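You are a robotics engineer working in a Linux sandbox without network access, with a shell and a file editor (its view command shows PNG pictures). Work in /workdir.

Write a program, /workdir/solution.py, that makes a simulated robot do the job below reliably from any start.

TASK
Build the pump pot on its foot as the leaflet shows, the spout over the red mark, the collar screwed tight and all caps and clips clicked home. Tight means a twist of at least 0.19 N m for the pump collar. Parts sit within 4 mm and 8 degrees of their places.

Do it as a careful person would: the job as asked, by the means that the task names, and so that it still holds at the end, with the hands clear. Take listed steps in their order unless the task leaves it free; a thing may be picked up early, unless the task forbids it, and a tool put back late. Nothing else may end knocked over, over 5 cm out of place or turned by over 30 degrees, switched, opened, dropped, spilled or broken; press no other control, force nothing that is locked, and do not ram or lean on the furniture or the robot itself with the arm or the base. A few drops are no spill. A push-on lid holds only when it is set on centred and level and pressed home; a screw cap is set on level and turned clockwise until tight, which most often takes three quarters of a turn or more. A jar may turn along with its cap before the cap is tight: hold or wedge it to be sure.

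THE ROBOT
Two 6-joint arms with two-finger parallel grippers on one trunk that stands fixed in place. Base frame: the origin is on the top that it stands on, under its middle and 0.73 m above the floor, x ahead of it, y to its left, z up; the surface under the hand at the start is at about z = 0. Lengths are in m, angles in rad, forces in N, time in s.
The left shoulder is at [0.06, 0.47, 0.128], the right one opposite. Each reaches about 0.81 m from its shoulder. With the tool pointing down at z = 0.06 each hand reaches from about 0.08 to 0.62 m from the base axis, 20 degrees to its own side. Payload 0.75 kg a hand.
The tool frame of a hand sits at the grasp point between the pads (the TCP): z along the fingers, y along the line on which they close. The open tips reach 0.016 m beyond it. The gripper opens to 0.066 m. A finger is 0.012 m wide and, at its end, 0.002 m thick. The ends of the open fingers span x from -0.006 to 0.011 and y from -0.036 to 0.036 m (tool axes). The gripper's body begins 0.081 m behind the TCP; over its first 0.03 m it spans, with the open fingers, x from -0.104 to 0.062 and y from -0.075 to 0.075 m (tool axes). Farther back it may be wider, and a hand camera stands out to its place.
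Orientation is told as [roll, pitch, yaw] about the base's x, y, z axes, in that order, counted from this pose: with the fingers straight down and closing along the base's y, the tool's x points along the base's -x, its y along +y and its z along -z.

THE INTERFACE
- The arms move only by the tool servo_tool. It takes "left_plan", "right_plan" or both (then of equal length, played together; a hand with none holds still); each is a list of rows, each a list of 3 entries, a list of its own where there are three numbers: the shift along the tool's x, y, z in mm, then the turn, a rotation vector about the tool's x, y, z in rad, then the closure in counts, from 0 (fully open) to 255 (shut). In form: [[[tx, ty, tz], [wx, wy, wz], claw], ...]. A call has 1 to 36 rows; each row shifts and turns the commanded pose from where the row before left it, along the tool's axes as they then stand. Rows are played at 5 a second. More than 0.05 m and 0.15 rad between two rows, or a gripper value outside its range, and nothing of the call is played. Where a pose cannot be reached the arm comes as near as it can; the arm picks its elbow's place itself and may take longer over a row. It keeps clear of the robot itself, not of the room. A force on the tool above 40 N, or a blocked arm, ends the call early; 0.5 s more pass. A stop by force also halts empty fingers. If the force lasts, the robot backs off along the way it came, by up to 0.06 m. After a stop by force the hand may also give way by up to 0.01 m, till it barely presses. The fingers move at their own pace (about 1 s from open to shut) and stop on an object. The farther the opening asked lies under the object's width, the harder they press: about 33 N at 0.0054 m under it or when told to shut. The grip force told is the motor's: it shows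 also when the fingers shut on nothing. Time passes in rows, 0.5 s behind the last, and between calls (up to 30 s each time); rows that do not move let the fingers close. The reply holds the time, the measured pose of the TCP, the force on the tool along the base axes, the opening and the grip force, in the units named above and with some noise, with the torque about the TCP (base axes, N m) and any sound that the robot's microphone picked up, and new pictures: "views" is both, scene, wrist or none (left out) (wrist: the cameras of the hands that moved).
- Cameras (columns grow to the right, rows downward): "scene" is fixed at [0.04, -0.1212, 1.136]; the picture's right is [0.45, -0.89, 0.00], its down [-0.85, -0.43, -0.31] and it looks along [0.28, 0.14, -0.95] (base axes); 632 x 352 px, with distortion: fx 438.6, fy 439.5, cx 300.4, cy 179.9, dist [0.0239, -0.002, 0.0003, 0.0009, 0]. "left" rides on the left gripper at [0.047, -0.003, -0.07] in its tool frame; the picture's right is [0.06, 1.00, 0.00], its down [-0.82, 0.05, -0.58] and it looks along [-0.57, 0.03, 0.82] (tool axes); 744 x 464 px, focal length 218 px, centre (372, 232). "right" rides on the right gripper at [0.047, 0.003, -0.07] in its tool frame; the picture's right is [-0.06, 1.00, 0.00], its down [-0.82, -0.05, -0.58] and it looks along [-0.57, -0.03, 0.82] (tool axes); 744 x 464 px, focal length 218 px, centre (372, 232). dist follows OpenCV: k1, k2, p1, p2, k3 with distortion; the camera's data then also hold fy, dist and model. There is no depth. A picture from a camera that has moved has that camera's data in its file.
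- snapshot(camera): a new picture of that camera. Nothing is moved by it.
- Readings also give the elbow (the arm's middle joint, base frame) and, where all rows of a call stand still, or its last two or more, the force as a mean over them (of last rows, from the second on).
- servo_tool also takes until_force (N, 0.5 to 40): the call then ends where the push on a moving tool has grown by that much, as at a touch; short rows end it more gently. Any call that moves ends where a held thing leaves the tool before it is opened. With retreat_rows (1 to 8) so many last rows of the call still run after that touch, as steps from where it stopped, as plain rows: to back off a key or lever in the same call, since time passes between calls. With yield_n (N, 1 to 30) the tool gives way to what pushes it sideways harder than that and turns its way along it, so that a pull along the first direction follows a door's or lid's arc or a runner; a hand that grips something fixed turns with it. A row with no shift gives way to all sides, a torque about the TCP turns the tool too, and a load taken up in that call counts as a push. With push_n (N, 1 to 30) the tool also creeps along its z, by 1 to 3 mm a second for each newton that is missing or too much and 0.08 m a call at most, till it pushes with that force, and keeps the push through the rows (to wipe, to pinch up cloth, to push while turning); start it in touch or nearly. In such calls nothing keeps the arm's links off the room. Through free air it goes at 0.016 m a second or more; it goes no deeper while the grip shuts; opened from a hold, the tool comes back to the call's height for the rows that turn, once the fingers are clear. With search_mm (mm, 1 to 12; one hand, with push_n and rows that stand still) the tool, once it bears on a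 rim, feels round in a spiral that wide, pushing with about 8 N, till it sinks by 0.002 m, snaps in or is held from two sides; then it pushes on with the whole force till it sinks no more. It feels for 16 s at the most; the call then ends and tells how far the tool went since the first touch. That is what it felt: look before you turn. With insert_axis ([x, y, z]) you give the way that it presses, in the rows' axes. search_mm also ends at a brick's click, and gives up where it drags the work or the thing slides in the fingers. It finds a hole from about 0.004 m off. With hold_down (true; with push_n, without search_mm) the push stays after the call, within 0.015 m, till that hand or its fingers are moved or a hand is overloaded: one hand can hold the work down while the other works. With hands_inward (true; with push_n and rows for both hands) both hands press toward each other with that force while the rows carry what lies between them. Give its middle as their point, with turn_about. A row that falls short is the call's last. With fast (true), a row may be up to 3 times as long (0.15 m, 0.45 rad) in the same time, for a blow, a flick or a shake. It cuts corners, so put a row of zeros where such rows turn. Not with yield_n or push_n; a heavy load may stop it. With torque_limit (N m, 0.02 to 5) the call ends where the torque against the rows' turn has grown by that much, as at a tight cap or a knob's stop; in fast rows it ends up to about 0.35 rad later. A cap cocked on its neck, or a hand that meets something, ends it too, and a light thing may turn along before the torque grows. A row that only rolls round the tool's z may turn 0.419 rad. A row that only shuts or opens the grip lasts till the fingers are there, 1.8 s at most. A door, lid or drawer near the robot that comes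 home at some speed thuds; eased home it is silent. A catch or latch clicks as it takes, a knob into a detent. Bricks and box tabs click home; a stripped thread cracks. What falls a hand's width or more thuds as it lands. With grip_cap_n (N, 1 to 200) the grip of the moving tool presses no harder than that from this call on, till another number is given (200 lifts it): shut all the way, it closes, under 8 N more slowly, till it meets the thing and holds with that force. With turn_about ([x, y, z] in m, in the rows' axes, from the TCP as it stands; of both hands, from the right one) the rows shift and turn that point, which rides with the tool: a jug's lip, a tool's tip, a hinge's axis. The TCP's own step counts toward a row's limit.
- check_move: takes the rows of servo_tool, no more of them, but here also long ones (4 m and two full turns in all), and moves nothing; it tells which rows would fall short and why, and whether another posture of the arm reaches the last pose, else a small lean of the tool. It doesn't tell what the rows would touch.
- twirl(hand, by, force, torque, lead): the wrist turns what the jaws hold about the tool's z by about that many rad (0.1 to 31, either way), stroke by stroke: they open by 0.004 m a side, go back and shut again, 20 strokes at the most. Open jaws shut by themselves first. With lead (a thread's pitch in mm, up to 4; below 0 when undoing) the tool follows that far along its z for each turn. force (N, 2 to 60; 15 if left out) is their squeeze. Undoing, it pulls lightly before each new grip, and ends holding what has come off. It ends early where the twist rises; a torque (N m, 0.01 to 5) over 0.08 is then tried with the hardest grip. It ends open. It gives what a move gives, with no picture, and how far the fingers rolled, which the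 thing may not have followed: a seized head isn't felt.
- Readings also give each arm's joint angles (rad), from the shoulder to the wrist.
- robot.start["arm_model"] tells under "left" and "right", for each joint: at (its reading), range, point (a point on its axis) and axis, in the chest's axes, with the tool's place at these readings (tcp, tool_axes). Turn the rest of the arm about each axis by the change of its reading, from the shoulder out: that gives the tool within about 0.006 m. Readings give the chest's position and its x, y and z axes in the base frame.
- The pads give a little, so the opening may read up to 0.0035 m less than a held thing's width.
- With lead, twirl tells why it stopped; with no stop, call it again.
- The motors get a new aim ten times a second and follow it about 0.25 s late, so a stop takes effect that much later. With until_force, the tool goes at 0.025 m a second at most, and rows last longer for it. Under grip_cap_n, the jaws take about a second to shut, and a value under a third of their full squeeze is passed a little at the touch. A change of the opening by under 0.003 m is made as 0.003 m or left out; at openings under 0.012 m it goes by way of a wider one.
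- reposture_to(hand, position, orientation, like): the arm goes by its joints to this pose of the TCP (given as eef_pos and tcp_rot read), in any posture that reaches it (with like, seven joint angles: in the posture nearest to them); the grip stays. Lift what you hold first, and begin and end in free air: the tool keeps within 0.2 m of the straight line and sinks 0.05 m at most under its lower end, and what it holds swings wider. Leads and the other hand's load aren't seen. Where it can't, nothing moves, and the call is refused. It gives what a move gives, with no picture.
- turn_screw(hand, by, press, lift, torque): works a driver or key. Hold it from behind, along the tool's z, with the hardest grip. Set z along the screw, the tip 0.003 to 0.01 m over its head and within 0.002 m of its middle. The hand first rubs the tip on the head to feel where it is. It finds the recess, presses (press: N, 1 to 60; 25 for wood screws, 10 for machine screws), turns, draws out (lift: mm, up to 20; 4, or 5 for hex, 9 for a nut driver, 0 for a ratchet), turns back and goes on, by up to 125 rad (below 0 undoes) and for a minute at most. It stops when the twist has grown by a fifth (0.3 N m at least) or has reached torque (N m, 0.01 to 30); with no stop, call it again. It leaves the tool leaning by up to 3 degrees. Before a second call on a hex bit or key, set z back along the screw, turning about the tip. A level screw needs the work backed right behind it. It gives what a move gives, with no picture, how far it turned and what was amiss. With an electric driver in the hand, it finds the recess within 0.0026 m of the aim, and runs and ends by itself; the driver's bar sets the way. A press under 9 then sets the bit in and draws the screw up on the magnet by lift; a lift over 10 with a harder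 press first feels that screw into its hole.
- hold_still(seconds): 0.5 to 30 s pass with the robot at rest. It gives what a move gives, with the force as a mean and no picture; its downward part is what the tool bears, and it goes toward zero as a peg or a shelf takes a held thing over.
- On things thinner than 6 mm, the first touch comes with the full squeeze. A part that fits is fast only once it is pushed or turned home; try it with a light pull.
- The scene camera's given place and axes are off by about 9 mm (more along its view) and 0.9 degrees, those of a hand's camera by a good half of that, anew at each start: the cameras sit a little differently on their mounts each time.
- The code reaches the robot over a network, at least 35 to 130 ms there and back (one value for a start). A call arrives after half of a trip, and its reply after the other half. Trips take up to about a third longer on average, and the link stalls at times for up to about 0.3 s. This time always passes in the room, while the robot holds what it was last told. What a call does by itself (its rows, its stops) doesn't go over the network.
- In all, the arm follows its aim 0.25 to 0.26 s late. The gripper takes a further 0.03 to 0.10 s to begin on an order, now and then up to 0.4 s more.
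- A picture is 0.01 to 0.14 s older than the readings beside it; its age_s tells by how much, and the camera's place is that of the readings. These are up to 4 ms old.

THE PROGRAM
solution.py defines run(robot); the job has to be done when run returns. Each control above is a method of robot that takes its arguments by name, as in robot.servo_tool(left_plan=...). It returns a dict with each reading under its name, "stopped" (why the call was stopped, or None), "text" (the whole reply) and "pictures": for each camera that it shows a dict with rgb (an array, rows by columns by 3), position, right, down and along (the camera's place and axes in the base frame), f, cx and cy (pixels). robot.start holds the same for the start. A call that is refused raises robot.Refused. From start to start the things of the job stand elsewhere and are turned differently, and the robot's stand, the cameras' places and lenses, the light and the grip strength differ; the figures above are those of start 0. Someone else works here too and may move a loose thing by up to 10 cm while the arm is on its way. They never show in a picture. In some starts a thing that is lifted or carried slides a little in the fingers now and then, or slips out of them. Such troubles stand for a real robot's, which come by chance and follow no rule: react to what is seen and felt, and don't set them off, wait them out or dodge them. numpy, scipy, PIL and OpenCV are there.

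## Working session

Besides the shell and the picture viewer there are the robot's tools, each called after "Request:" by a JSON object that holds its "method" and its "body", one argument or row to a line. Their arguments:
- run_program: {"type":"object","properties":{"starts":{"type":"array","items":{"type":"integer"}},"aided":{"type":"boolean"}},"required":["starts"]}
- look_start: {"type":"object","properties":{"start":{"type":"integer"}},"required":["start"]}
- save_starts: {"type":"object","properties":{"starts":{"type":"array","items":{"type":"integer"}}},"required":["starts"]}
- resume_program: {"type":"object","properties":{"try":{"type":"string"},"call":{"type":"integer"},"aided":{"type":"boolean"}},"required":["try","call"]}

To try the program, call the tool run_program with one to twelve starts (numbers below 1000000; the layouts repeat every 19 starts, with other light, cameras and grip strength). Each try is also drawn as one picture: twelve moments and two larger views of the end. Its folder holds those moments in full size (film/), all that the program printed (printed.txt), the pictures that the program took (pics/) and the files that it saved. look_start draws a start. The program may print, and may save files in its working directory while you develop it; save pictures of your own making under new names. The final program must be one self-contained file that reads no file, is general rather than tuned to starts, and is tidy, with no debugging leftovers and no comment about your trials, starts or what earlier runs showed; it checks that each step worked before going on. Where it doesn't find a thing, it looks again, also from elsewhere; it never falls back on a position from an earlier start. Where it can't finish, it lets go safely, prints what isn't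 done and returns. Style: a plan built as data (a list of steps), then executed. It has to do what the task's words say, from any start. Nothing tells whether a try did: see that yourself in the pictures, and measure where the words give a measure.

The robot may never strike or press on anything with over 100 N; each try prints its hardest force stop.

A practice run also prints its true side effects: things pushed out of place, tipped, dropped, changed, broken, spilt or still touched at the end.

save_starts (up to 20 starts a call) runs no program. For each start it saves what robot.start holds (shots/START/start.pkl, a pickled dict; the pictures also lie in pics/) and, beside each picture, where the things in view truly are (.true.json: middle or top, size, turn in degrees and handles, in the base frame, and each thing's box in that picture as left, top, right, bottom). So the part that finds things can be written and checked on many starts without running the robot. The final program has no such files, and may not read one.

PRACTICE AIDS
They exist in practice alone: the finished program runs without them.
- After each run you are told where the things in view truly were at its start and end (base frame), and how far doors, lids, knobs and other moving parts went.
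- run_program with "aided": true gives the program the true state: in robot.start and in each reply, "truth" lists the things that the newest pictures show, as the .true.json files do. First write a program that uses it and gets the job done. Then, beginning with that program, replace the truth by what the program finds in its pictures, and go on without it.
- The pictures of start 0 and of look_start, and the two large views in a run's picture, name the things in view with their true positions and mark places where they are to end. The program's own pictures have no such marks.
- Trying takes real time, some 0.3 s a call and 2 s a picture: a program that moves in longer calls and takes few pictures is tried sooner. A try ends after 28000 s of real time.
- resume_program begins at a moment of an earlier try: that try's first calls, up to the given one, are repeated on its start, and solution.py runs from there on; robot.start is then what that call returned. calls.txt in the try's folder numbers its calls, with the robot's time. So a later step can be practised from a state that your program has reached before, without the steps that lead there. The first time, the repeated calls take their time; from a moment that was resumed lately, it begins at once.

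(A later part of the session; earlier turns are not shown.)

Request:
{"method": "run_program", "body": {
  "starts": [77,79,81,82,83,84,85,87,89,91,92,93],
  "aided": true
}}

```text
start 77: the program ran to its end; ended at 1980 s after 1617 calls; force stops 0; side effects: none; picture: runs/040_start77/film.png
truly, at the start (base frame, m): turntable foot middle [0.312, 0.067, 0.016], turned -81.0 degrees; ball ring middle [0.159, 0.042, 0.004], turned 76.0 degrees; bottom pan middle [0.147, 0.313, 0.014], turned 157.0 degrees; liner seat middle [0.18, 0.169, 0.012], turned -67.0 degrees; wide glass liner middle [0.363, 0.23, 0.067], turned 179.0 degrees; trim band middle [0.22, 0.516, 0.008], turned 157.0 degrees; neck seal middle [0.166, -0.097, 0.004], turned -69.0 degrees; riser tube middle [0.48, -0.088, 0.017], turned -19.0 degrees; pump bellows middle [0.413, -0.241, 0.014], turned 139.0 degrees; pump spring middle [0.368, -0.056, 0.014], turned 47.0 degrees; push plate middle [0.32, -0.233, 0.014], turned -126.0 degrees; pivot cap middle [0.287, 0.368, 0.008], turned -79.0 degrees; steel jacket middle [0.409, 0.377, 0.054], turned 125.0 degrees; pot shoulder middle [0.229, -0.375, 0.041], turned 137.0 degrees; pouring spout middle [0.07, -0.072, 0.007], turned 136.0 degrees; pump collar middle [0.253, -0.111, 0.011], turned -92.0 degrees
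truly, at the end (base frame, m): turntable foot middle [0.313, 0.067, 0.016], turned -81.0 degrees; bottom pan middle [0.319, 0.068, 0.03], turned 74.0 degrees; trim band middle [0.319, 0.068, 0.052], turned -150.0 degrees; steel jacket middle [0.319, 0.068, 0.085], turned 114.0 degrees; pot shoulder middle [0.319, 0.068, 0.181], turned -81.0 degrees; pouring spout middle [0.262, 0.059, 0.174], turned -81.0 degrees; pump collar middle [0.319, 0.068, 0.223], turned -67.0 degrees; press cap middle [0.319, 0.068, 0.243], turned 44.0 degrees; carrying handle middle [0.319, 0.068, 0.228], turned -81.0 degrees; cracked liner middle [0.368, -0.63, 0.069], turned -90.0 degrees; bottom cup middle [0.308, -0.77, 0.155], turned -90.0 degrees; lidless vacuum jug middle [0.398, 0.767, 0.121], turned -172.0 degrees; one-cup jug middle [0.308, -0.791, 0.072], turned -90.0 degrees; taped badge box middle [0.673, -0.42, 0.035], turned -96.0 degrees; leaflet middle [0.567, -0.82, 0.243], turned -90.0 degrees; taped gasket set box middle [0.678, 0.52, 0.035], turned -87.0 degrees
fit glass liner: the left hand is empty
fit handle: the handle does not go into its place
BUILT owed 0

start 79: the program ran to its end; ended at 1926 s after 1537 calls; force stops 0; side effects: none; picture: runs/040_start79/film.png
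truly, at the start (base frame, m): turntable foot middle [0.345, 0.061, 0.016], turned -87.0 degrees; ball ring middle [0.132, -0.036, 0.004], turned -100.0 degrees; bottom pan middle [0.199, 0.188, 0.014], turned -2.0 degrees; liner seat middle [0.215, 0.059, 0.012], turned -136.0 degrees; wide glass liner middle [0.446, 0.241, 0.067], turned 134.0 degrees; trim band middle [0.264, 0.556, 0.008], turned 96.0 degrees; neck seal middle [0.321, -0.063, 0.004], turned 169.0 degrees; riser tube middle [0.462, -0.164, 0.015], turned 148.0 degrees; pump bellows middle [0.403, -0.247, 0.014], turned -74.0 degrees; pump spring middle [0.162, -0.235, 0.014], turned 26.0 degrees; push plate middle [0.24, -0.314, 0.014], turned 94.0 degrees; pivot cap middle [0.299, 0.157, 0.008], turned 128.0 degrees; steel jacket middle [0.436, 0.397, 0.054], turned -110.0 degrees; pot shoulder middle [0.262, -0.201, 0.041], turned -95.0 degrees; pouring spout middle [0.349, -0.326, 0.007], turned -180.0 degrees; pump collar middle [0.542, -0.311, 0.011], turned 34.0 degrees
truly, at the end (base frame, m): turntable foot middle [0.347, 0.062, 0.016], turned -87.0 degrees; bottom pan middle [0.353, 0.062, 0.03], turned -42.0 degrees; trim band middle [0.353, 0.063, 0.052], turned -95.0 degrees; steel jacket middle [0.353, 0.062, 0.085], turned -179.0 degrees; pot shoulder middle [0.353, 0.062, 0.181], turned -86.0 degrees; pouring spout middle [0.296, 0.058, 0.174], turned -87.0 degrees; pump collar middle [0.353, 0.062, 0.223], turned 128.0 degrees; press cap middle [0.353, 0.062, 0.243], turned 52.0 degrees; carrying handle middle [0.353, 0.062, 0.228], turned -86.0 degrees; cracked liner middle [0.368, -0.63, 0.069], turned -90.0 degrees; bottom cup middle [0.308, -0.77, 0.155], turned -90.0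 degrees; lidless vacuum jug middle [0.398, 0.767, 0.121], turned -172.0 degrees; one-cup jug middle [0.308, -0.791, 0.072], turned -90.0 degrees; leaflet middle [0.567, -0.82, 0.243], turned -90.0 degrees; taped badge box middle [0.673, -0.42, 0.035], turned -96.0 degrees; taped gasket set box middle [0.678, 0.52, 0.035], turned -87.0 degrees
fit bellows: something near the bellows has been moved
BUILT owed 0

start 81: the program ran to its end; ended at 1376 s after 957 calls; force stops 0; side effects: none; picture: runs/040_start81/film.png
truly, at the start (base frame, m): turntable foot middle [0.309, 0.025, 0.016], turned -92.0 degrees; ball ring middle [0.22, 0.17, 0.004], turned 3.0 degrees; bottom pan middle [0.169, 0.311, 0.014], turned 89.0 degrees; liner seat middle [0.4, 0.352, 0.012], turned -81.0 degrees; wide glass liner middle [0.421, 0.222, 0.067], turned 96.0 degrees; trim band middle [0.234, 0.492, 0.008], turned -71.0 degrees; neck seal middle [0.149, 0.064, 0.004], turned -104.0 degrees; riser tube middle [0.118, -0.217, 0.015], turned 143.0 degrees; pump bellows middle [0.237, -0.371, 0.014], turned 59.0 degrees; pump spring middle [0.319, -0.3, 0.014], turned 126.0 degrees; push plate middle [0.132, -0.088, 0.014], turned -39.0 degrees; pivot cap middle [0.362, -0.087, 0.008], turned -172.0 degrees; steel jacket middle [0.506, 0.464, 0.054], turned 4.0 degrees; pot shoulder middle [0.242, -0.197, 0.041], turned -89.0 degrees; pouring spout middle [0.553, -0.21, 0.007], turned -149.0 degrees; pump collar middle [0.401, -0.472, 0.011], turned -65.0 degrees
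truly, at the end (base frame, m): turntable foot middle [0.31, 0.025, 0.016], turned -92.0 degrees; bottom pan middle [0.316, 0.025, 0.03], turned -1.0 degrees; trim band middle [0.316, 0.025, 0.052], turned -3.0 degrees; riser tube middle [0.319, 0.011, 0.127], turned 26.0 degrees; pump bellows middle [0.237, -0.371, 0.014], turned 59.0 degrees; pump spring middle [0.319, -0.3, 0.014], turned 126.0 degrees; push plate middle [0.132, -0.088, 0.014], turned -39.0 degrees; steel jacket middle [0.316, 0.025, 0.085], turned 78.0 degrees; pot shoulder middle [0.316, 0.025, 0.181], turned -92.0 degrees; pouring spout middle [0.553, -0.21, 0.007], turned -149.0 degrees; pump collar middle [0.401, -0.472, 0.011], turned -65.0 degrees; press cap middle [0.446, -0.252, 0.007], turned -105.0 degrees; carrying handle middle [0.435, 0.069, 0.072], turned -91.0 degrees; cracked liner middle [0.368, -0.63, 0.069], turned -90.0 degrees; bottom cup middle [0.308, -0.77, 0.155], turned -90.0 degrees; lidless vacuum jug middle [0.398, 0.767, 0.121], turned -172.0 degrees
fit neck seal: the neck seal does not sit in its place
fit neck seal: the neck seal does not sit in its place
fit neck seal: the neck seal does not sit in its place
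fit riser tube: no finger gets at the riser tube
fit riser tube: the riser tube is not where it was
fit riser tube: the riser tube is not where it was
fit riser tube: the riser tube is not where it was
fit riser tube: the riser tube is not where it was
fit riser tube: the riser tube is nowhere to be seen
GAVE UP 11 fit riser tube

start 82: the program ran to its end; ended at 1881 s after 1403 calls; force stops 0; side effects: none; picture: runs/040_start82/film.png
truly, at the start (base frame, m): turntable foot middle [0.317, 0.06, 0.016], turned -90.0 degrees; ball ring middle [0.137, 0.059, 0.004], turned -48.0 degrees; bottom pan middle [0.293, 0.31, 0.014], turned -90.0 degrees; liner seat middle [0.302, 0.194, 0.012], turned 154.0 degrees; wide glass liner middle [0.456, 0.262, 0.067], turned -13.0 degrees; trim band middle [0.263, 0.457, 0.008], turned 180.0 degrees; neck seal middle [0.32, -0.086, 0.004], turned -144.0 degrees; riser tube middle [0.133, -0.227, 0.015], turned 138.0 degrees; pump bellows middle [0.52, -0.215, 0.014], turned -57.0 degrees; pump spring middle [0.313, -0.276, 0.014], turned 145.0 degrees; push plate middle [0.32, -0.176, 0.014], turned -129.0 degrees; pivot cap middle [0.186, 0.24, 0.008], turned 52.0 degrees; steel jacket middle [0.481, 0.478, 0.054], turned -42.0 degrees; pot shoulder middle [0.449, -0.461, 0.041], turned -140.0 degrees; pouring spout middle [0.217, -0.216, 0.007], turned 78.0 degrees; pump collar middle [0.494, -0.318, 0.011], turned 153.0 degrees
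truly, at the end (base frame, m): turntable foot middle [0.318, 0.061, 0.016], turned -90.0 degrees; bottom pan middle [0.324, 0.061, 0.03], turned -63.0 degrees; trim band middle [0.324, 0.061, 0.052], turned -121.0 degrees; steel jacket middle [0.324, 0.061, 0.085], turned 178.0 degrees; pot shoulder middle [0.324, 0.061, 0.181], turned -90.0 degrees; pouring spout middle [0.267, 0.061, 0.174], turned -90.0 degrees; pump collar middle [0.324, 0.061, 0.223], turned -118.0 degrees; press cap middle [0.325, 0.06, 0.243], turned -136.0 degrees; carrying handle middle [0.324, 0.061, 0.228], turned -90.0 degrees; cracked liner middle [0.368, -0.63, 0.069], turned -90.0 degrees; bottom cup middle [0.308, -0.77, 0.155], turned -90.0 degrees; lidless vacuum jug middle [0.398, 0.767, 0.121], turned -172.0 degrees; one-cup jug middle [0.308, -0.791, 0.072], turned -90.0 degrees; taped badge box middle [0.673, -0.42, 0.035], turned -96.0 degrees; leaflet middle [0.567, -0.82, 0.243], turned -90.0 degrees; taped gasket set box middle [0.678, 0.52, 0.035], turned -87.0 degrees
fit steel jacket: the steel jacket is not where it was
fit neck seal: the neck seal does not sit in its place
BUILT owed 0

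start 83: the program ran to its end; ended at 1802 s after 1413 calls; force stops 0; side effects: none; picture: runs/040_start83/film.png
truly, at the start (base frame, m): turntable foot middle [0.344, 0.195, 0.016], turned 76.0 degrees; ball ring middle [0.161, 0.215, 0.004], turned 123.0 degrees; bottom pan middle [0.292, 0.386, 0.014], turned 93.0 degrees; liner seat middle [0.477, 0.298, 0.012], turned -1.0 degrees; wide glass liner middle [0.455, 0.433, 0.067], turned 147.0 degrees; trim band middle [0.139, 0.631, 0.008], turned 74.0 degrees; neck seal middle [0.132, -0.281, 0.004], turned -40.0 degrees; riser tube middle [0.38, -0.143, 0.015], turned -170.0 degrees; pump bellows middle [0.355, -0.21, 0.014], turned 141.0 degrees; pump spring middle [0.482, -0.183, 0.014], turned -43.0 degrees; push plate middle [0.449, -0.062, 0.014], turned -29.0 degrees; pivot cap middle [0.092, 0.181, 0.008], turned -143.0 degrees; steel jacket middle [0.488, 0.577, 0.054], turned -104.0 degrees; pot shoulder middle [0.178, -0.037, 0.041], turned -160.0 degrees; pouring spout middle [0.186, 0.082, 0.007], turned -79.0 degrees; pump collar middle [0.317, -0.337, 0.011], turned 75.0 degrees
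truly, at the end (base frame, m): turntable foot middle [0.345, 0.195, 0.016], turned 76.0 degrees; bottom pan middle [0.339, 0.197, 0.03], turned 36.0 degrees; wide glass liner middle [0.339, 0.197, 0.105], turned 121.0 degrees; trim band middle [0.339, 0.196, 0.052], turned -118.0 degrees; riser tube middle [0.338, 0.197, 0.119], turned 100.0 degrees; push plate middle [0.339, 0.196, 0.23], turned -26.0 degrees; steel jacket middle [0.339, 0.197, 0.085], turned 45.0 degrees; pot shoulder middle [0.339, 0.197, 0.181], turned 77.0 degrees; pouring spout middle [0.394, 0.184, 0.174], turned 76.0 degrees; pump collar middle [0.339, 0.197, 0.223], turned 152.0 degrees; press cap middle [0.339, 0.196, 0.243], turned -36.0 degrees; carrying handle middle [0.339, 0.197, 0.228], turned -104.0 degrees; cracked liner middle [0.368, -0.53, 0.069], turned -90.0 degrees; bottom cup middle [0.308, -0.67, 0.155], turned -90.0 degrees; one-cup jug middle [0.308, -0.691, 0.072], turned -90.0 degrees; leaflet middle [0.567, -0.72, 0.243], turned -90.0 degrees
BUILT owed 0

start 84: the program ran to its end; ended at 1123 s after 898 calls; force stops 0; side effects: none; picture: runs/040_start84/film.png
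truly, at the start (base frame, m): turntable foot middle [0.349, -0.03, 0.016], turned -1.0 degrees; ball ring middle [0.204, 0.101, 0.004], turned -93.0 degrees; bottom pan middle [0.222, 0.222, 0.014], turned -98.0 degrees; liner seat middle [0.4, 0.093, 0.012], turned -89.0 degrees; wide glass liner middle [0.44, 0.211, 0.067], turned -81.0 degrees; trim band middle [0.248, 0.42, 0.008], turned -77.0 degrees; neck seal middle [0.128, 0.01, 0.004], turned -81.0 degrees; riser tube middle [0.472, -0.215, 0.014], turned 108.0 degrees; pump bellows middle [0.587, -0.344, 0.014], turned -119.0 degrees; pump spring middle [0.548, -0.482, 0.014], turned 163.0 degrees; push plate middle [0.208, -0.077, 0.014], turned -45.0 degrees; pivot cap middle [0.243, 0.007, 0.008], turned 139.0 degrees; steel jacket middle [0.442, 0.367, 0.054], turned -170.0 degrees; pot shoulder middle [0.126, -0.256, 0.041], turned -3.0 degrees; pouring spout middle [0.261, -0.406, 0.007], turned -144.0 degrees; pump collar middle [0.306, -0.289, 0.011], turned 57.0 degrees
truly, at the end (base frame, m): turntable foot middle [0.349, -0.03, 0.016], turned -1.0 degrees; bottom pan middle [0.35, -0.024, 0.03], turned 169.0 degrees; wide glass liner middle [0.35, -0.022, 0.106], turned -107.0 degrees; trim band middle [0.349, -0.023, 0.052], turned 74.0 degrees; neck seal middle [0.352, -0.017, 0.171], turned -72.0 degrees; riser tube middle [0.472, -0.215, 0.014], turned 108.0 degrees; pump bellows middle [0.587, -0.344, 0.014], turned -119.0 degrees; pump spring middle [0.548, -0.482, 0.014], turned 163.0 degrees; push plate middle [0.208, -0.077, 0.014], turned -45.0 degrees; steel jacket middle [0.35, -0.024, 0.085], turned 117.0 degrees; pot shoulder middle [0.126, -0.256, 0.041], turned -3.0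 degrees; pouring spout middle [0.261, -0.406, 0.007], turned -144.0 degrees; pump collar middle [0.306, -0.289, 0.011], turned 57.0 degrees; press cap middle [0.448, -0.335, 0.007], turned -97.0 degrees; carrying handle middle [0.499, 0.006, 0.072], turned -100.0 degrees; lidless vacuum jug middle [0.398, 0.667, 0.121], turned -172.0 degrees
fit neck seal: the neck seal does not sit in its place
fit neck seal: the neck seal does not sit in its place
fit neck seal: the neck seal does not sit in its place
fit neck seal: the neck seal does not sit in its place
fit neck seal: the neck seal is not where it was
fit neck seal: the neck seal does not sit in its place
GAVE UP 9 fit neck seal

start 85: the program ran to its end; ended at 1971 s after 1490 calls; force stops 0; side effects: none; picture: runs/040_start85/film.png
truly, at the start (base frame, m): turntable foot middle [0.295, 0.113, 0.016], turned -93.0 degrees; ball ring middle [0.222, 0.235, 0.004], turned 62.0 degrees; bottom pan middle [0.243, 0.36, 0.014], turned -90.0 degrees; liner seat middle [0.408, 0.242, 0.012], turned -93.0 degrees; wide glass liner middle [0.388, 0.351, 0.067], turned -81.0 degrees; trim band middle [0.228, 0.528, 0.008], turned -117.0 degrees; neck seal middle [0.128, 0.042, 0.004], turned 121.0 degrees; riser tube middle [0.348, 0.244, 0.014], turned -108.0 degrees; pump bellows middle [0.076, -0.316, 0.014], turned 170.0 degrees; pump spring middle [0.313, -0.324, 0.014], turned 42.0 degrees; push plate middle [0.444, -0.149, 0.014], turned 101.0 degrees; pivot cap middle [0.115, 0.286, 0.008], turned -34.0 degrees; steel jacket middle [0.443, 0.516, 0.054], turned 88.0 degrees; pot shoulder middle [0.254, -0.187, 0.041], turned -105.0 degrees; pouring spout middle [0.097, -0.208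, 0.007], turned 77.0 degrees; pump collar middle [0.409, -0.265, 0.011], turned -156.0 degrees
truly, at the end (base frame, m): turntable foot middle [0.293, 0.112, 0.016], turned -93.0 degrees; bottom pan middle [0.299, 0.112, 0.03], turned -156.0 degrees; trim band middle [0.3, 0.113, 0.052], turned -108.0 degrees; riser tube middle [0.299, 0.113, 0.119], turned -15.0 degrees; steel jacket middle [0.299, 0.112, 0.085], turned -117.0 degrees; pot shoulder middle [0.299, 0.112, 0.181], turned -94.0 degrees; pouring spout middle [0.242, 0.116, 0.174], turned -95.0 degrees; pump collar middle [0.299, 0.112, 0.223], turned -85.0 degrees; press cap middle [0.299, 0.113, 0.243], turned 29.0 degrees; carrying handle middle [0.299, 0.112, 0.228], turned -94.0 degrees; cracked liner middle [0.318, -0.58, 0.069], turned -90.0 degrees; bottom cup middle [0.258, -0.72, 0.155], turned -90.0 degrees; one-cup jug middle [0.258, -0.741, 0.072], turned -90.0 degrees; leaflet middle [0.517, -0.77, 0.243], turned -90.0 degrees; taped badge box middle [0.623, -0.37, 0.035], turned -96.0 degrees; lidless vacuum jug middle [0.348, 0.817, 0.121], turned -172.0 degrees
fit neck seal: the neck seal is not where it was
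BUILT owed 0

start 87: the program ran to its end; ended at 2259 s after 1620 calls; force stops 0; side effects: none; picture: runs/040_start87/film.png
truly, at the start (base frame, m): turntable foot middle [0.343, -0.028, 0.016], turned -77.0 degrees; ball ring middle [0.192, -0.006, 0.004], turned 68.0 degrees; bottom pan middle [0.259, 0.173, 0.014], turned -83.0 degrees; liner seat middle [0.505, 0.155, 0.012], turned 1.0 degrees; wide glass liner middle [0.398, 0.245, 0.067], turned -94.0 degrees; trim band middle [0.225, 0.385, 0.008], turned -92.0 degrees; neck seal middle [0.359, -0.155, 0.004], turned 81.0 degrees; riser tube middle [0.21, -0.168, 0.015], turned 73.0 degrees; pump bellows middle [0.235, -0.451, 0.014], turned -56.0 degrees; pump spring middle [0.371, -0.273, 0.014], turned -42.0 degrees; push plate middle [0.57, -0.47, 0.014], turned 83.0 degrees; pivot cap middle [0.416, 0.104, 0.008], turned 78.0 degrees; steel jacket middle [0.547, 0.275, 0.054], turned 173.0 degrees; pot shoulder middle [0.21, -0.288, 0.041], turned -4.0 degrees; pouring spout middle [0.43, -0.385, 0.007], turned -174.0 degrees; pump collar middle [0.447, -0.29, 0.011], turned -82.0 degrees
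truly, at the end (base frame, m): turntable foot middle [0.345, -0.027, 0.016], turned -77.0 degrees; bottom pan middle [0.351, -0.027, 0.03], turned -170.0 degrees; trim band middle [0.351, -0.026, 0.052], turned 43.0 degrees; steel jacket middle [0.351, -0.027, 0.085], turned -98.0 degrees; pot shoulder middle [0.351, -0.027, 0.181], turned -76.0 degrees; pouring spout middle [0.296, -0.04, 0.174], turned -75.0 degrees; pump collar middle [0.351, -0.027, 0.223], turned -8.0 degrees; press cap middle [0.352, -0.026, 0.243], turned -43.0 degrees; carrying handle middle [0.351, -0.027, 0.228], turned -76.0 degrees; lidless vacuum jug middle [0.398, 0.667, 0.121], turned -172.0 degrees; cracked liner middle [0.368, -0.73, 0.069], turned -90.0 degrees; screw-in jug base middle [0.166, 0.66, 0.014], turned 120.0 degrees; bottom cup middle [0.308, -0.87, 0.155], turned -90.0 degrees; taped badge box middle [0.673, -0.52, 0.035], turned -96.0 degrees; tube stand middle [0.448, -0.175, 0.035], turned 90.0 degrees; taped gasket set box middle [0.678, 0.42, 0.035], turned -87.0 degrees
fit steel jacket: the steel jacket is not where it was
fit neck seal: the neck seal does not sit in its place
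BUILT owed 0

start 89: the program ran to its end; ended at 1944 s after 1530 calls; force stops 0; side effects: none; picture: runs/040_start89/film.png
truly, at the start (base frame, m): turntable foot middle [0.248, -0.066, 0.016], turned -68.0 degrees; ball ring middle [0.304, 0.241, 0.004], turned 172.0 degrees; bottom pan middle [0.272, 0.105, 0.014], turned -77.0 degrees; liner seat middle [0.457, 0.118, 0.012], turned 154.0 degrees; wide glass liner middle [0.432, 0.247, 0.067], turned -90.0 degrees; trim band middle [0.345, 0.422, 0.008], turned 90.0 degrees; neck seal middle [0.315, -0.426, 0.004], turned 29.0 degrees; riser tube middle [0.412, -0.297, 0.015], turned 21.0 degrees; pump bellows middle [0.099, -0.179, 0.014], turned 174.0 degrees; pump spring middle [0.176, -0.229, 0.014], turned -39.0 degrees; push plate middle [0.399, -0.552, 0.014], turned 69.0 degrees; pivot cap middle [0.194, 0.221, 0.008], turned 39.0 degrees; steel jacket middle [0.543, 0.416, 0.054], turned 23.0 degrees; pot shoulder middle [0.287, -0.28, 0.041], turned -95.0 degrees; pouring spout middle [0.19, -0.44, 0.007], turned -119.0 degrees; pump collar middle [0.493, -0.534, 0.011], turned 82.0 degrees
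truly, at the end (base frame, m): turntable foot middle [0.249, -0.065, 0.016], turned -68.0 degrees; bottom pan middle [0.255, -0.062, 0.03], turned -43.0 degrees; trim band middle [0.255, -0.061, 0.052], turned -54.0 degrees; push plate middle [0.255, -0.061, 0.23], turned 103.0 degrees; steel jacket middle [0.255, -0.062, 0.085], turned -46.0 degrees; pot shoulder middle [0.255, -0.062, 0.181], turned -69.0 degrees; pouring spout middle [0.201, -0.082, 0.174], turned -69.0 degrees; pump collar middle [0.255, -0.062, 0.223], turned 148.0 degrees; press cap middle [0.255, -0.061, 0.243], turned -30.0 degrees; carrying handle middle [0.255, -0.062, 0.228], turned -69.0 degrees; lidless vacuum jug middle [0.398, 0.667, 0.121], turned -172.0 degrees; cracked liner middle [0.368, -0.73, 0.069], turned -90.0 degrees; screw-in jug base middle [0.166, 0.66, 0.014], turned 120.0 degrees; tube stand middle [0.448, -0.175, 0.035], turned 90.0 degrees; taped badge box middle [0.673, -0.52, 0.035], turned -96.0 degrees; taped gasket set box middle [0.678, 0.42, 0.035], turned -87.0 degrees
fit spout: something near the spout has been moved
BUILT owed 0

start 91: the program ran to its end; ended at 2739 s after 2052 calls; force stops 0; side effects: none; picture: runs/040_start91/film.png
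truly, at the start (base frame, m): turntable foot middle [0.278, -0.044, 0.016], turned 90.0 degrees; ball ring middle [0.27, 0.104, 0.004], turned -156.0 degrees; bottom pan middle [0.289, 0.235, 0.014], turned -89.0 degrees; liner seat middle [0.12, 0.241, 0.012], turned -122.0 degrees; wide glass liner middle [0.433, 0.215, 0.067], turned -2.0 degrees; trim band middle [0.256, 0.39, 0.008], turned 85.0 degrees; neck seal middle [0.134, -0.049, 0.004], turned 46.0 degrees; riser tube middle [0.388, 0.09, 0.015], turned 75.0 degrees; pump bellows middle [0.22, -0.391, 0.014], turned 96.0 degrees; pump spring middle [0.295, -0.367, 0.014], turned -126.0 degrees; push plate middle [0.205, -0.303, 0.014], turned 54.0 degrees; pivot cap middle [0.366, -0.146, 0.008], turned -11.0 degrees; steel jacket middle [0.463, 0.348, 0.054], turned -108.0 degrees; pot shoulder middle [0.331, -0.262, 0.041], turned -94.0 degrees; pouring spout middle [0.13, -0.361, 0.007], turned -16.0 degrees; pump collar middle [0.485, -0.267, 0.011], turned 0.0 degrees
truly, at the end (base frame, m): turntable foot middle [0.277, -0.049, 0.016], turned 90.0 degrees; bottom pan middle [0.271, -0.05, 0.03], turned 168.0 degrees; trim band middle [0.27, -0.05, 0.052], turned -174.0 degrees; steel jacket middle [0.271, -0.05, 0.085], turned -56.0 degrees; pot shoulder middle [0.271, -0.05, 0.181], turned 89.0 degrees; pouring spout middle [0.328, -0.051, 0.174], turned 89.0 degrees; pump collar middle [0.271, -0.05, 0.223], turned 29.0 degrees; press cap middle [0.271, -0.05, 0.243], turned -92.0 degrees; carrying handle middle [0.271, -0.05, 0.228], turned -92.0 degrees; lidless vacuum jug middle [0.398, 0.667, 0.121], turned -172.0 degrees; cracked liner middle [0.368, -0.73, 0.069], turned -90.0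 degrees; screw-in jug base middle [0.166, 0.66, 0.014], turned 120.0 degrees; bottom cup middle [0.308, -0.87, 0.155], turned -90.0 degrees; taped badge box middle [0.673, -0.52, 0.035], turned -96.0 degrees; tube stand middle [0.448, -0.175, 0.035], turned 90.0 degrees; taped gasket set box middle [0.678, 0.42, 0.035], turned -87.0 degrees
fit spout: no hand can bring the spout to its place
FALSE ALARM the collar does not sit in its place
screw collar: the collar does not sit in its place
fit press cap: the press cap is not where it was
BUILT owed 0

start 92: the program ran to its end; ended at 2147 s after 1575 calls; force stops 0; side effects: none; picture: runs/040_start92/film.png
truly, at the start (base frame, m): turntable foot middle [0.298, 0.02, 0.016], turned 169.0 degrees; ball ring middle [0.154, 0.065, 0.004], turned 102.0 degrees; bottom pan middle [0.099, 0.201, 0.014], turned 94.0 degrees; liner seat middle [0.211, 0.163, 0.012], turned -178.0 degrees; wide glass liner middle [0.389, 0.255, 0.067], turned 142.0 degrees; trim band middle [0.206, 0.488, 0.008], turned -98.0 degrees; neck seal middle [0.142, -0.024, 0.004], turned -125.0 degrees; riser tube middle [0.54, -0.203, 0.015], turned -73.0 degrees; pump bellows middle [0.295, -0.42, 0.014], turned 60.0 degrees; pump spring middle [0.18, -0.274, 0.014], turned -109.0 degrees; push plate middle [0.509, -0.315, 0.014], turned 46.0 degrees; pivot cap middle [0.297, 0.373, 0.008], turned 11.0 degrees; steel jacket middle [0.505, 0.508, 0.054], turned 65.0 degrees; pot shoulder middle [0.227, -0.18, 0.041], turned 86.0 degrees; pouring spout middle [0.404, -0.22, 0.007], turned -132.0 degrees; pump collar middle [0.42, -0.423, 0.011], turned 132.0 degrees
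truly, at the end (base frame, m): turntable foot middle [0.298, 0.02, 0.016], turned 169.0 degrees; bottom pan middle [0.297, 0.014, 0.03], turned -142.0 degrees; trim band middle [0.297, 0.015, 0.052], turned 68.0 degrees; riser tube middle [0.297, 0.014, 0.119], turned 143.0 degrees; pump bellows middle [0.297, 0.015, 0.2], turned -100.0 degrees; steel jacket middle [0.297, 0.014, 0.085], turned 51.0 degrees; pot shoulder middle [0.297, 0.014, 0.181], turned 169.0 degrees; pouring spout middle [0.308, 0.07, 0.174], turned 169.0 degrees; pump collar middle [0.297, 0.014, 0.223], turned 117.0 degrees; press cap middle [0.297, 0.015, 0.243], turned -32.0 degrees; carrying handle middle [0.297, 0.014, 0.228], turned -11.0 degrees; cracked liner middle [0.368, -0.63, 0.069], turned -90.0 degrees; bottom cup middle [0.308, -0.77, 0.155], turned -90.0 degrees; lidless vacuum jug middle [0.398, 0.767, 0.121], turned -172.0 degrees; one-cup jug middle [0.308, -0.791, 0.072], turned -90.0 degrees; leaflet middle [0.567, -0.82, 0.243], turned -90.0 degrees
fit neck seal: the neck seal does not sit in its place
fit neck seal: the neck seal does not sit in its place
fit neck seal: the neck seal does not sit in its place
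BUILT owed 0

start 93: the program ran to its end; ended at 1830 s after 1427 calls; force stops 0; side effects: none; picture: runs/040_start93/film.png
truly, at the start (base frame, m): turntable foot middle [0.315, -0.057, 0.016], turned 100.0 degrees; ball ring middle [0.159, 0.035, 0.004], turned 73.0 degrees; bottom pan middle [0.214, 0.293, 0.014], turned -81.0 degrees; liner seat middle [0.171, 0.127, 0.012], turned -143.0 degrees; wide glass liner middle [0.452, 0.263, 0.067], turned 88.0 degrees; trim band middle [0.307, 0.465, 0.008], turned -102.0 degrees; neck seal middle [0.175, -0.17, 0.004], turned 40.0 degrees; riser tube middle [0.507, -0.206, 0.015], turned -106.0 degrees; pump bellows middle [0.538, -0.293, 0.014], turned -62.0 degrees; pump spring middle [0.395, -0.197, 0.014], turned 63.0 degrees; push plate middle [0.148, -0.046, 0.014], turned 90.0 degrees; pivot cap middle [0.207, 0.389, 0.008], turned -11.0 degrees; steel jacket middle [0.47, 0.482, 0.054], turned 172.0 degrees; pot shoulder middle [0.311, -0.407, 0.041], turned -80.0 degrees; pouring spout middle [0.442, 0.179, 0.007], turned -160.0 degrees; pump collar middle [0.06, -0.33, 0.011], turned -161.0 degrees
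truly, at the end (base frame, m): turntable foot middle [0.315, -0.058, 0.016], turned 100.0 degrees; bottom pan middle [0.309, -0.06, 0.03], turned 139.0 degrees; trim band middle [0.308, -0.059, 0.052], turned 43.0 degrees; steel jacket middle [0.309, -0.06, 0.085], turned 128.0 degrees; pot shoulder middle [0.309, -0.06, 0.181], turned 100.0 degrees; pouring spout middle [0.365, -0.05, 0.174], turned 100.0 degrees; pump collar middle [0.309, -0.06, 0.223], turned -61.0 degrees; press cap middle [0.308, -0.059, 0.243], turned 84.0 degrees; carrying handle middle [0.309, -0.06, 0.228], turned -81.0 degrees; cracked liner middle [0.368, -0.63, 0.069], turned -90.0 degrees; bottom cup middle [0.308, -0.77, 0.155], turned -90.0 degrees; lidless vacuum jug middle [0.398, 0.767, 0.121], turned -172.0 degrees; one-cup jug middle [0.308, -0.791, 0.072], turned -90.0 degrees; taped badge box middle [0.673, -0.42, 0.035], turned -96.0 degrees; leaflet middle [0.567, -0.82, 0.243], turned -90.0 degrees; taped gasket set box middle [0.678, 0.52, 0.035], turned -87.0 degrees
BUILT owed 0
```

```bash
cd /workdir; pkill -f 'sleep 4920'; sleep 1; rm -f STOP; for n in 84; do awk '/===== 9 /,/===== 10 /' runs/040_start$n/log.txt | grep -v 'settle\|jaws' | cut -c1-190 | awk '!/fit check_home/ || ++c%1==0' | grep -v 'fit check_home' | head -150; done
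```

```text
[498 615] ===== 9 fit neck seal
[498 615] next_move neck seal right w3 cost 1.8 pitch 15 stop None
[504 630] fit approach neck seal  m0.67 c0.96 n342 moved [ 0.1 -0.  -0. ]° [ 0.4 -0.1  0. ]mm mid [135.5  10.7   4. ] tilt 0.2 true [128.  10.   4.] 0 -81.0
[504 630] review 
[508 633] fit approach neck seal  m0.69 c0.95 n353 moved [ 0. -0. -0.]° [ 0.2 -0.2  0.1]mm mid [135.6  10.6   4.1] tilt 0.2 true [128.  10.   4.] 0 -81.0
[525 647] fit take neck seal hand m0.71 c0.95 n365 moved [-0.1  0.2 -0.4]° [ 0.8 -1.3 -0.1]mm mid [136.    7.2  48.6] tilt 0.7 true [129.   6.  49.] 1 -80.0
[525 647] fit take neck seal hand m0.71 c0.95 n364 moved [-0.1  0.2 -0.2]° [ 1.  -1.3 -0.2]mm mid [136.    7.2  48.6] tilt 0.7 true [129.   6.  49.] 1 -80.0
[528 652] fit sight neck seal hand m0.75 c0.95 n364 moved [ 0.4 -0.1 -0.1]° [-0.  -0.1 -0.3]mm mid [353.5 -19.5 194. ] tilt 0.1 true [347. -22. 194.] 0 -111.0
[528 652] fit sight neck seal hand m0.75 c0.95 n364 moved [ 0.4 -0.1 -0.1]° [-0.  -0.1 -0.4]mm mid [353.5 -19.5 194. ] tilt 0.1 true [347. -22. 194.] 0 -111.0
[528 652] fit sight glass liner  m0.70 c0.80 n294 moved [ 0.   0.1 -0. ]° [ 1.3 -0.5 -0.6]mm mid [356.2 -20.7 104.3] tilt 0.1 true [349. -23. 105.] 0 -112.0
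[531 656]    at [-0.8  0.9  4.4] 0.6° F [6.6 9.  2.7] w5.7
[532 656]    at [-0.6 -0.1  3.3] 0.4° F [5.5 8.7 2.5] w5.7
[532 656] lower 4 [-0.6 -0.1  3.3] F [5.5 8.7 2.5]
[537 661] review 
[543 675] !! fit neck seal: the neck seal does not sit in its place
[547 686] next_move neck seal right w3 cost 2.4 pitch 15 stop None
[551 692] fit approach neck seal  m0.74 c0.95 n280 moved [-0.3  0.7 -1.6]° [-0.2 -0.2  0.4]mm mid [355.7 -20.6 167.2] tilt 14.0 true [349. -23. 167.] 14 -109.0
[551 692] review 
[555 696] fit approach neck seal  m0.74 c0.95 n305 moved [-0.1  0.1 -1.2]° [-0.2 -0.1  0.1]mm mid [355.5 -20.7 167.2] tilt 13.8 true [349. -23. 167.] 14 -109.0
[570 708] fit take neck seal hand m0.41 c0.75 n385 moved [-1.9  1.5 -1.5]° [ 2.9 -0.5  0. ]mm mid [348.  -35.  205.9] tilt 11.2 true [342. -37. 203.] 17 -107.0
[570 708] fit take neck seal hand m0.72 c0.94 n383 moved [ 3.1  8.7 -2.2]° [ 3.3 -0.8  0.5]mm mid [349.3 -35.4 203.3] tilt 17.3 true [342. -37. 203.] 17 -107.0
[573 713] fit sight neck seal hand m0.73 c0.93 n384 moved [-0.1  0.2 -0.1]° [0.2 0.  0. ]mm mid [356.9 -22.  194.5] tilt 0.1 true [350. -24. 194.] 0 -107.0
[573 713] fit sight neck seal hand m0.73 c0.93 n384 moved [-0.1  0.2 -0. ]° [0.2 0.  0. ]mm mid [356.9 -22.  194.5] tilt 0.1 true [350. -24. 194.] 0 -107.0
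[573 713] fit sight glass liner  m0.48 c0.77 n271 moved [ 1.  -0.5  0. ]° [-0.8 -0.7  0.2]mm mid [355.3 -21.4 105.1] tilt 1.1 true [348. -23. 107.] 7 -107.0
[576 716]    at [-0.1 -0.2  3.2] 0.2° F [3.6 1.8 1.9] w4.6
[577 717]    at [-0.1  0.6  2.3] 0.2° F [1.8 2.4 4.2] w4.8
[578 717]    at [0.4 1.2 2.2] 0.3° F [1.1 1.5 4.3] w4.8
[579 718]    at [0.4 1.2 2. ] 0.3° F [2.4 0.6 4.2] w4.8
[580 719]    at [0.1 1.4 1.9] 0.5° F [-0.1 -1.2  2.6] w4.6
[581 720]    at [-0.1  1.2  1.7] 0.4° F [-0.4  1.   3.8] w4.6
[582 720]    at [-0.2  1.1  1. ] 0.3° F [2.6 3.6 5.4] w4.6
[583 721]    at [-0.2  1.4  0.8] 0.4° F [1.9 2.8 6.7] w4.8
[583 721] lower 4 [-0.2  1.4  0.8] F [1.9 2.8 6.7]
[588 726] review 
[594 741] !! fit neck seal: the neck seal does not sit in its place
[598 752] next_move neck seal right w3 cost 2.3 pitch 15 stop None
[602 758] fit approach neck seal  m0.63 c0.95 n292 moved [-0.1 -0.3  0.7]° [ 0.2 -0.4  0.2]mm mid [356.  -19.8 172. ] tilt 28.1 true [348. -22. 172.] 28 -106.0
[602 758] review 
[606 762] fit approach neck seal  m0.72 c0.95 n307 moved [-0.   0.   0.1]° [-0.3  0.1  0.2]mm mid [355.7 -19.7 172.2] tilt 28.1 true [348. -22. 172.] 28 -106.0
[617 772] fit take neck seal hand m0.66 c0.93 n333 moved [ 0.1 -0.5  0.4]° [ 0.7  0.8 -0.2]mm mid [352.9 -21.9 218.2] tilt 28.8 true [345. -24. 218.] 29 -108.0
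[617 772] fit take neck seal hand m0.66 c0.93 n335 moved [ 0.1 -0.5  0.3]° [ 0.7  0.8 -0.3]mm mid [352.8 -21.9 218.2] tilt 28.8 true [345. -24. 218.] 29 -108.0
[620 778] fit sight neck seal hand m0.66 c0.94 n336 moved [-0.1 -0.1  0.1]° [ 0.1  0.2 -0.4]mm mid [356.3 -18.7 190.3] tilt 0.3 true [349. -21. 190.] 0 -106.0
[620 778] fit sight neck seal hand m0.66 c0.94 n339 moved [-0.1  0.   0.1]° [ 0.1  0.2 -0.5]mm mid [356.3 -18.7 190.3] tilt 0.3 true [349. -21. 190.] 0 -106.0
[620 778] fit sight glass liner  m0.52 c0.76 n293 moved [-0.5 -0.5 -0. ]° [-2.2 -0.1 -0.8]mm mid [353.7 -20.3 104. ] tilt 0.7 true [348. -23. 107.] 7 -107.0
[625 782]    at [-0.2 -0.2  6.3] 0.2° F [4.4 8.1 3.2] w5.0
[626 783]    at [-0.5 -0.1  4.6] 0.2° F [4.6 8.1 3.2] w5.0
[627 784]    at [-0.5 -0.1  2.8] 0.1° F [ 4.6 10.1  5. ] w5.0
[628 784]    at [-0.7 -0.3  2.7] 0.3° F [4.7 8.5 4.9] w5.0
[629 785]    at [0.3 1.4 3. ] 0.8° F [0.7 0.  4.8] w5.0
[630 786]    at [-1.  -0.6  2.9] 0.2° F [-2.8 -4.1  2.6] w5.0
[631 787]    at [-1.  -0.6  2.9] 0.2° F [-1.1 -0.7  5.3] w5.0
[632 788]    at [-1.  -0.6  2.9] 0.2° F [-1.2 -0.2  6.4] w5.0
[633 788]    at [-1.3 -0.9  2.7] 0.1° F [-4.  -5.5  3.9] w5.0
[634 789]    at [-1.2 -0.4  2.6] 0.2° F [-5.1 -6.9  5. ] w5.0
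[635 790]    at [-1.1 -0.3  2.7] 0.2° F [-3.3 -5.1  7. ] w5.0
[635 790] lower 4 [-1.1 -0.3  2.7] F [-3.3 -5.1  7. ]
[638 792] fit sight neck seal hand m0.66 c0.94 n340 moved [ 1.1  0.  -0.1]° [ 0.1  0.  -0.1]mm mid [352.7 -22.7 190.3] tilt 0.7 true [346. -25. 190.] 1 -106.0
[638 792] fit sight neck seal hand m0.66 c0.94 n340 moved [ 1.1  0.  -0.1]° [ 0.1  0.  -0. ]mm mid [352.7 -22.7 190.3] tilt 0.8 true [346. -25. 190.] 1 -106.0
[638 792] fit sight glass liner  m0.58 c0.73 n269 moved [ 0.6 -1.1 -0. ]° [-2.   0.1  0. ]mm mid [354.  -20.1 104.9] tilt 1.3 true [348. -24. 107.] 7 -107.0
[644 798]    at [-0.1  0.2  6.8] 0.5° F [1.9 1.2 1.7] w5.0
[645 798]    at [-0.8  1.   6.5] 0.2° F [0.2 0.9 2.4] w5.0
[646 799]    at [-0.4  0.9  4.9] 0.2° F [0.4 2.  2.4] w5.0
[647 800]    at [-0.3  1.9  1.6] 0.4° F [ 4.   7.1 12.1] w5.1
[647 800] lower 4 [-0.3  1.9  1.6] F [ 4.   7.1 12.1]
[652 805] review 
[658 817] !! fit neck seal: the neck seal does not sit in its place
[662 827] next_move neck seal right w3 cost 2.1 pitch 30 stop [192.1  39.9]
[666 840] fit approach neck seal  m0.68 c0.91 n263 moved [-0.   0.2  1.3]° [-0.3 -0.2  0.1]mm mid [352.3 -18.5 171.2] tilt 28.0 true [345. -21. 171.] 28 -106.0
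[666 840] review 
[670 844] fit approach neck seal  m0.71 c0.91 n310 moved [-0.   0.1  0.2]° [-0.1 -0.2  0.1]mm mid [352.2 -18.6 171.3] tilt 28.1 true [345. -21. 171.] 28 -106.0
[684 856] fit take neck seal hand m0.73 c0.94 n369 moved [-0.1 -0.7  1.2]° [ 1.9  1.6 -0. ]mm mid [349.8 -18.3 219.5] tilt 28.4 true [342. -20. 219.] 28 -111.0
[684 856] fit take neck seal hand m0.73 c0.94 n369 moved [-0.3 -0.6  1. ]° [ 2.1  1.6 -0.2]mm mid [349.8 -18.3 219.6] tilt 28.5 true [342. -20. 219.] 28 -111.0
[687 864] fit put_down neck seal hand m0.69 c0.93 n372 moved [-0.1  0.1  0.2]° [ 0.2  0.1 -0.2]mm mid [191.3  44.3  48.3] tilt 0.7 true [184.  43.  48.] 1 -122.0
[687 864] fit put_down neck seal hand m0.69 c0.93 n371 moved [-0.1  0.1  0.2]° [ 0.2  0.1 -0.2]mm mid [191.3  44.3  48.3] tilt 0.7 true [184.  43.  48.] 1 -122.0
[690 867]    at [-0.4  3.   9.4] 0.7° F [-0.1 -1.1  1.4] w5.0
[691 868]    at [0.  2.5 7.5] 0.6° F [-0.1  1.4  2.3] w5.0
[692 868]    at [1.2 1.5 4.9] 0.4° F [-0.8 -0.5  1.4] w5.0
[693 869]    at [0.6 2.2 4.2] 0.4° F [0.6 1.3 2.8] w5.0
[694 870]    at [0.1 1.4 1.9] 0.4° F [0.4 1.8 2.5] w5.0
[695 871]    at [0.  1.6 0.4] 0.4° F [-0.5  0.9  4.2] w5.0
[696 872]    at [0.2 1.7 0.3] 0.4° F [-2.8 -1.3  8. ] w5.0
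[696 872] lower 3 [0.2 1.7 0.3] F [-2.8 -1.3  8. ]
[701 876] fit put_down neck seal  m0.69 c0.96 n326 moved [ 0.3 -0.  -0. ]° [-0.8  0.6 -0.1]mm mid [192.3  41.3   3.9] tilt 0.3 true [186.  40.   4.] 0 -122.0
[701 876] next_move neck seal right w3 cost 1.9 pitch 15 stop None
[705 882] fit approach neck seal  m0.68 c0.95 n322 moved [ 0.2 -0.  -0. ]° [0.2 0.5 0.1]mm mid [192.5  41.7   4.1] tilt 0.5 true [186.  40.   4.] 0 -122.0
[705 882] review 
[709 885] fit approach neck seal  m0.66 c0.96 n345 moved [-0.   0.1  0. ]° [ 0.  -0.3  0. ]mm mid [192.6  41.4   4.1] tilt 0.4 true [186.  40.   4.] 0 -122.0
[720 894] fit take neck seal hand m0.63 c0.94 n342 moved [-2.3  2.7  1. ]° [ 0.9  1.1 -0.6]mm mid [189.6  35.7  41.8] tilt 4.4 true [183.  34.  42.] 5 -126.0
[720 894] fit take neck seal hand m0.63 c0.94 n346 moved [-2.3  2.7  1.1]° [ 0.8  1.1 -0.7]mm mid [189.5  35.6  41.9] tilt 4.5 true [183.  34.  42.] 5 -126.0
[723 900] fit sight neck seal hand m0.65 c0.94 n347 moved [-0.3  0.5  0.2]° [ 0.2  0.  -0.2]mm mid [353.9 -18.2 192.5] tilt 0.7 true [347. -20. 192.] 1 -131.0
[723 900] fit sight neck seal hand m0.66 c0.94 n347 moved [-0.4  0.4  0.2]° [ 0.2  0.  -0.2]mm mid [353.9 -18.2 192.5] tilt 0.9 true [347. -20. 192.] 1 -131.0
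[723 900] fit sight glass liner  m0.46 c0.71 n284 moved [ 0.  -0.4 -0. ]° [-1.9 -0.8 -0.3]mm mid [353.4 -20.2 104.6] tilt 0.4 true [347. -24. 107.] 7 -107.0
[725 902] fit sight neck seal hand m0.65 c0.94 n346 moved [-0.1 -0.1  0. ]° [ 0. -0.  0.]mm mid [352.6 -18.1 191.8] tilt 0.7 true [346. -20. 192.] 1 -131.0
[725 902] fit sight neck seal hand m0.65 c0.94 n346 moved [-0.1 -0.1  0. ]° [ 0. -0.  0.]mm mid [352.6 -18.1 191.8] tilt 0.7 true [346. -20. 192.] 1 -131.0
[725 902] fit sight glass liner  m0.48 c0.74 n290 moved [-0.4 -1.2  0. ]° [-1.7 -1.6 -1.2]mm mid [353.6 -21.  103.7] tilt 1.3 true [347. -24. 107.] 7 -107.0
[732 908]    at [ 1.1  2.1 11. ] 1.1° F [0.6 0.5 1.5] w5.1
[733 909]    at [-0.5  0.4  9.8] 0.5° F [-2.4 -2.7 -1. ] w5.1
[734 909]    at [-0.3  0.2  9.6] 0.4° F [-1.6 -0.8  2.2] w5.1
[735 910]    at [-0.3  0.   9.4] 0.4° F [0.4 1.1 3.2] w5.1
[736 911]    at [ 1.3 -0.6  7.8] 0.3° F [-0.8 -2.3 -0.2] w5.1
[737 912]    at [ 1.  -0.6  2.9] 0.3° F [1.9 2.8 6.6] w5.1
[738 913]    at [ 1.2 -0.1  2.7] 0.3° F [2.1 3.1 7.6] w5.1
[738 913] lower 4 [ 1.2 -0.1  2.7] F [2.1 3.1 7.6]
[741 915] fit sight neck seal hand m0.68 c0.94 n347 moved [ 1.3  1.1 -0.1]° [ 0.2 -0.   0.1]mm mid [354.  -24.1 188.1] tilt 2.2 true [347. -26. 188.] 2 -132.0
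[741 915] fit sight neck seal hand m0.68 c0.94 n348 moved [ 1.3  1.2 -0.2]° [0.3 0.  0.1]mm mid [354.  -24.1 188.1] tilt 2.2 true [347. -26. 188.] 2 -132.0
[741 915] fit sight glass liner  m0.54 c0.76 n256 moved [ 0.3 -1.  -0. ]° [-0.5 -0.1  0.4]mm mid [354.8 -19.5 105.2] tilt 1.1 true [348. -23. 107.] 7 -107.0
[748 921]    at [0.4 1.1 6.3] 0.1° F [4.3 7.3 2.9] w5.1
[749 922]    at [0.2 0.4 3.5] 0.1° F [4.7 7.4 3.1] w5.1
[750 922]    at [0.1 0.7 2.8] 0.2° F [4.2 8.1 4.3] w5.1
[751 923]    at [-0.3  0.7  2.6] 0.4° F [4.9 6.8 5.6] w5.1
[752 924]    at [-1.   0.6  2.3] 0.4° F [1.9 2.  6.9] w5.0
[752 924] lower 4 [-1.   0.6  2.3] F [1.9 2.  6.9]
[759 930]    at [0.3 1.4 3.8] 0.8° F [5.  8.  3.4] w5.0
[760 930]    at [0.3 0.1 4. ] 0.4° F [-4.7 -6.8 -2.2] w5.0
[761 931]    at [0.8 0.5 4. ] 0.5° F [ 0.4 -0.1  2.5] w5.0
[762 932]    at [-0.  -0.2  3.2] 0.2° F [-2.3 -3.7  1.4] w5.0
[763 933]    at [0.8 0.3 2.6] 0.4° F [ 0.3 -0.6  6.4] w5.0
[764 934]    at [-0.5  0.2  1.6] 0.3° F [-0.3 -0.9 10.8] w5.0
[764 934] lower 4 [-0.5  0.2  1.6] F [-0.3 -0.9 10.8]
[769 938] review 
[775 951] !! fit neck seal: the neck seal does not sit in its place
[779 962] next_move neck seal left w3 cost 2.1 pitch 30 stop [230.8  33. ]
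[783 977] fit approach neck seal  m0.64 c0.92 n252 moved [-0.1  0.4 -1.4]° [0.2 0.  0. ]mm mid [354.4 -17.2 170.9] tilt 29.8 true [347. -19. 171.] 30 -125.0
[783 977] review 
[788 981] fit approach neck seal  m0.66 c0.91 n294 moved [-0.1  0.2  0.5]° [-0.1  0.2  0.1]mm mid [354.3 -17.  171. ] tilt 30.0 true [347. -19. 171.] 30 -125.0
[798 990] fit take neck seal hand m0.66 c0.92 n321 moved [-0.4  0.4 -0. ]° [ 0.  -0.4 -0.3]mm mid [353.3 -15.8 215.7] tilt 29.6 true [346. -18. 215.] 30 -126.0
[798 990] fit take neck seal hand m0.66 c0.91 n321 moved [-0.3  0.4  0. ]° [ 0.1 -0.4 -0.4]mm mid [353.3 -15.7 215.7] tilt 29.7 true [346. -18. 215.] 30 -126.0
[801 999] fit put_down neck seal hand m0.67 c0.93 n319 moved [ 0.4 -0.9 -0.1]° [-0.3 -0.2 -0.6]mm mid [229.8  30.2  47.7] tilt 1.9 true [223.  28.  47.] 1 -94.0
[801 999] fit put_down neck seal hand m0.67 c0.93 n318 moved [ 0.5 -1.  -0.2]° [-0.3 -0.3 -0.7]mm mid [229.8  30.2  47.8] tilt 2.0 true [223.  28.  47.] 1 -94.0
[804 1002]    at [ 0.2 -1.3  8.6] 0.7° F [ 1.1 -1.3  2.1] w5.3
[805 1003]    at [0.7 0.2 7.6] 0.5° F [-1.1 -1.1  3.1] w5.3
[806 1003]    at [0.5 0.5 5.1] 0.5° F [-0.3  5.4  0.8] w5.3
[807 1004]    at [-0.5 -1.4  4.1] 0.3° F [-0.2 -1.7  3.1] w5.3
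[808 1005]    at [-0.7 -1.   2. ] 0.4° F [-0.9 -1.3  2.8] w5.3
[809 1006]    at [-0.7 -0.3  1. ] 0.4° F [-1.3  0.2  6.2] w5.3
[810 1007]    at [-0.6 -0.5  1.1] 0.6° F [-1.7  4.1  3.4] w5.3
[811 1007]    at [ 0.1 -1.5  1. ] 0.4° F [-2.   6.8  7.1] w5.3
[811 1007] lower 3 [ 0.1 -1.5  1. ] F [-2.   6.8  7.1]
[816 1012] fit put_down neck seal  m0.64 c0.95 n292 moved [-0.2 -0.3 -0. ]° [0.6 0.5 0.2]mm mid [232.   30.6   4.2] tilt 0.3 true [225.  29.   4.] 0 -93.0
[816 1012] next_move neck seal right w3 cost 1.9 pitch 15 stop None
[822 1024] MOVED neck seal [0.225, 0.029, 0.004] [0.284, 0.072, 0.004]
[822 1024] fit approach neck seal  m0.02 c0.01 n320 moved [0. 0. 0.]° [1.  4.6 0. ]mm mid [232.9  35.3   4.2] tilt 0.3 true [284.  72.   4.] 0 -96.0
[822 1024] !! fit neck seal: the neck seal is not where it was
[833 1047] find neck seal m0.68 c0.97 [290.9  74.2   4.2] tilt 0 [0.284, 0.072, 0.004]
[833 1047] next_move neck seal right w3 cost 2.2 pitch 15 stop None
[839 1055] fit approach neck seal  m0.75 c0.96 n326 moved [ 0. -0.  0.]° [0.4 0.1 0.2]mm mid [291.3  74.3   4.4] tilt 0.1 true [284.  72.   4.] 0 -96.0
[839 1055] review 
[843 1059] fit approach neck seal  m0.73 c0.95 n342 moved [0. 0. 0.]° [-0.1 -0.   0.1]mm mid [291.3  74.3   4.5] tilt 0.0 true [284.  72.   4.] 0 -96.0
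[860 1073] fit take neck seal hand m0.70 c0.95 n335 moved [0.  0.3 0.3]° [0.6 0.6 0.5]mm mid [291.6  75.3  53.5] tilt 0.1 true [285.  73.  53.] 0 -97.0
[860 1073] fit take neck seal hand m0.70 c0.95 n335 moved [0.1 0.4 0.2]° [0.6 0.6 0.5]mm mid [291.6  75.3  53.5] tilt 0.1 true [285.  73.  53.] 0 -97.0
```

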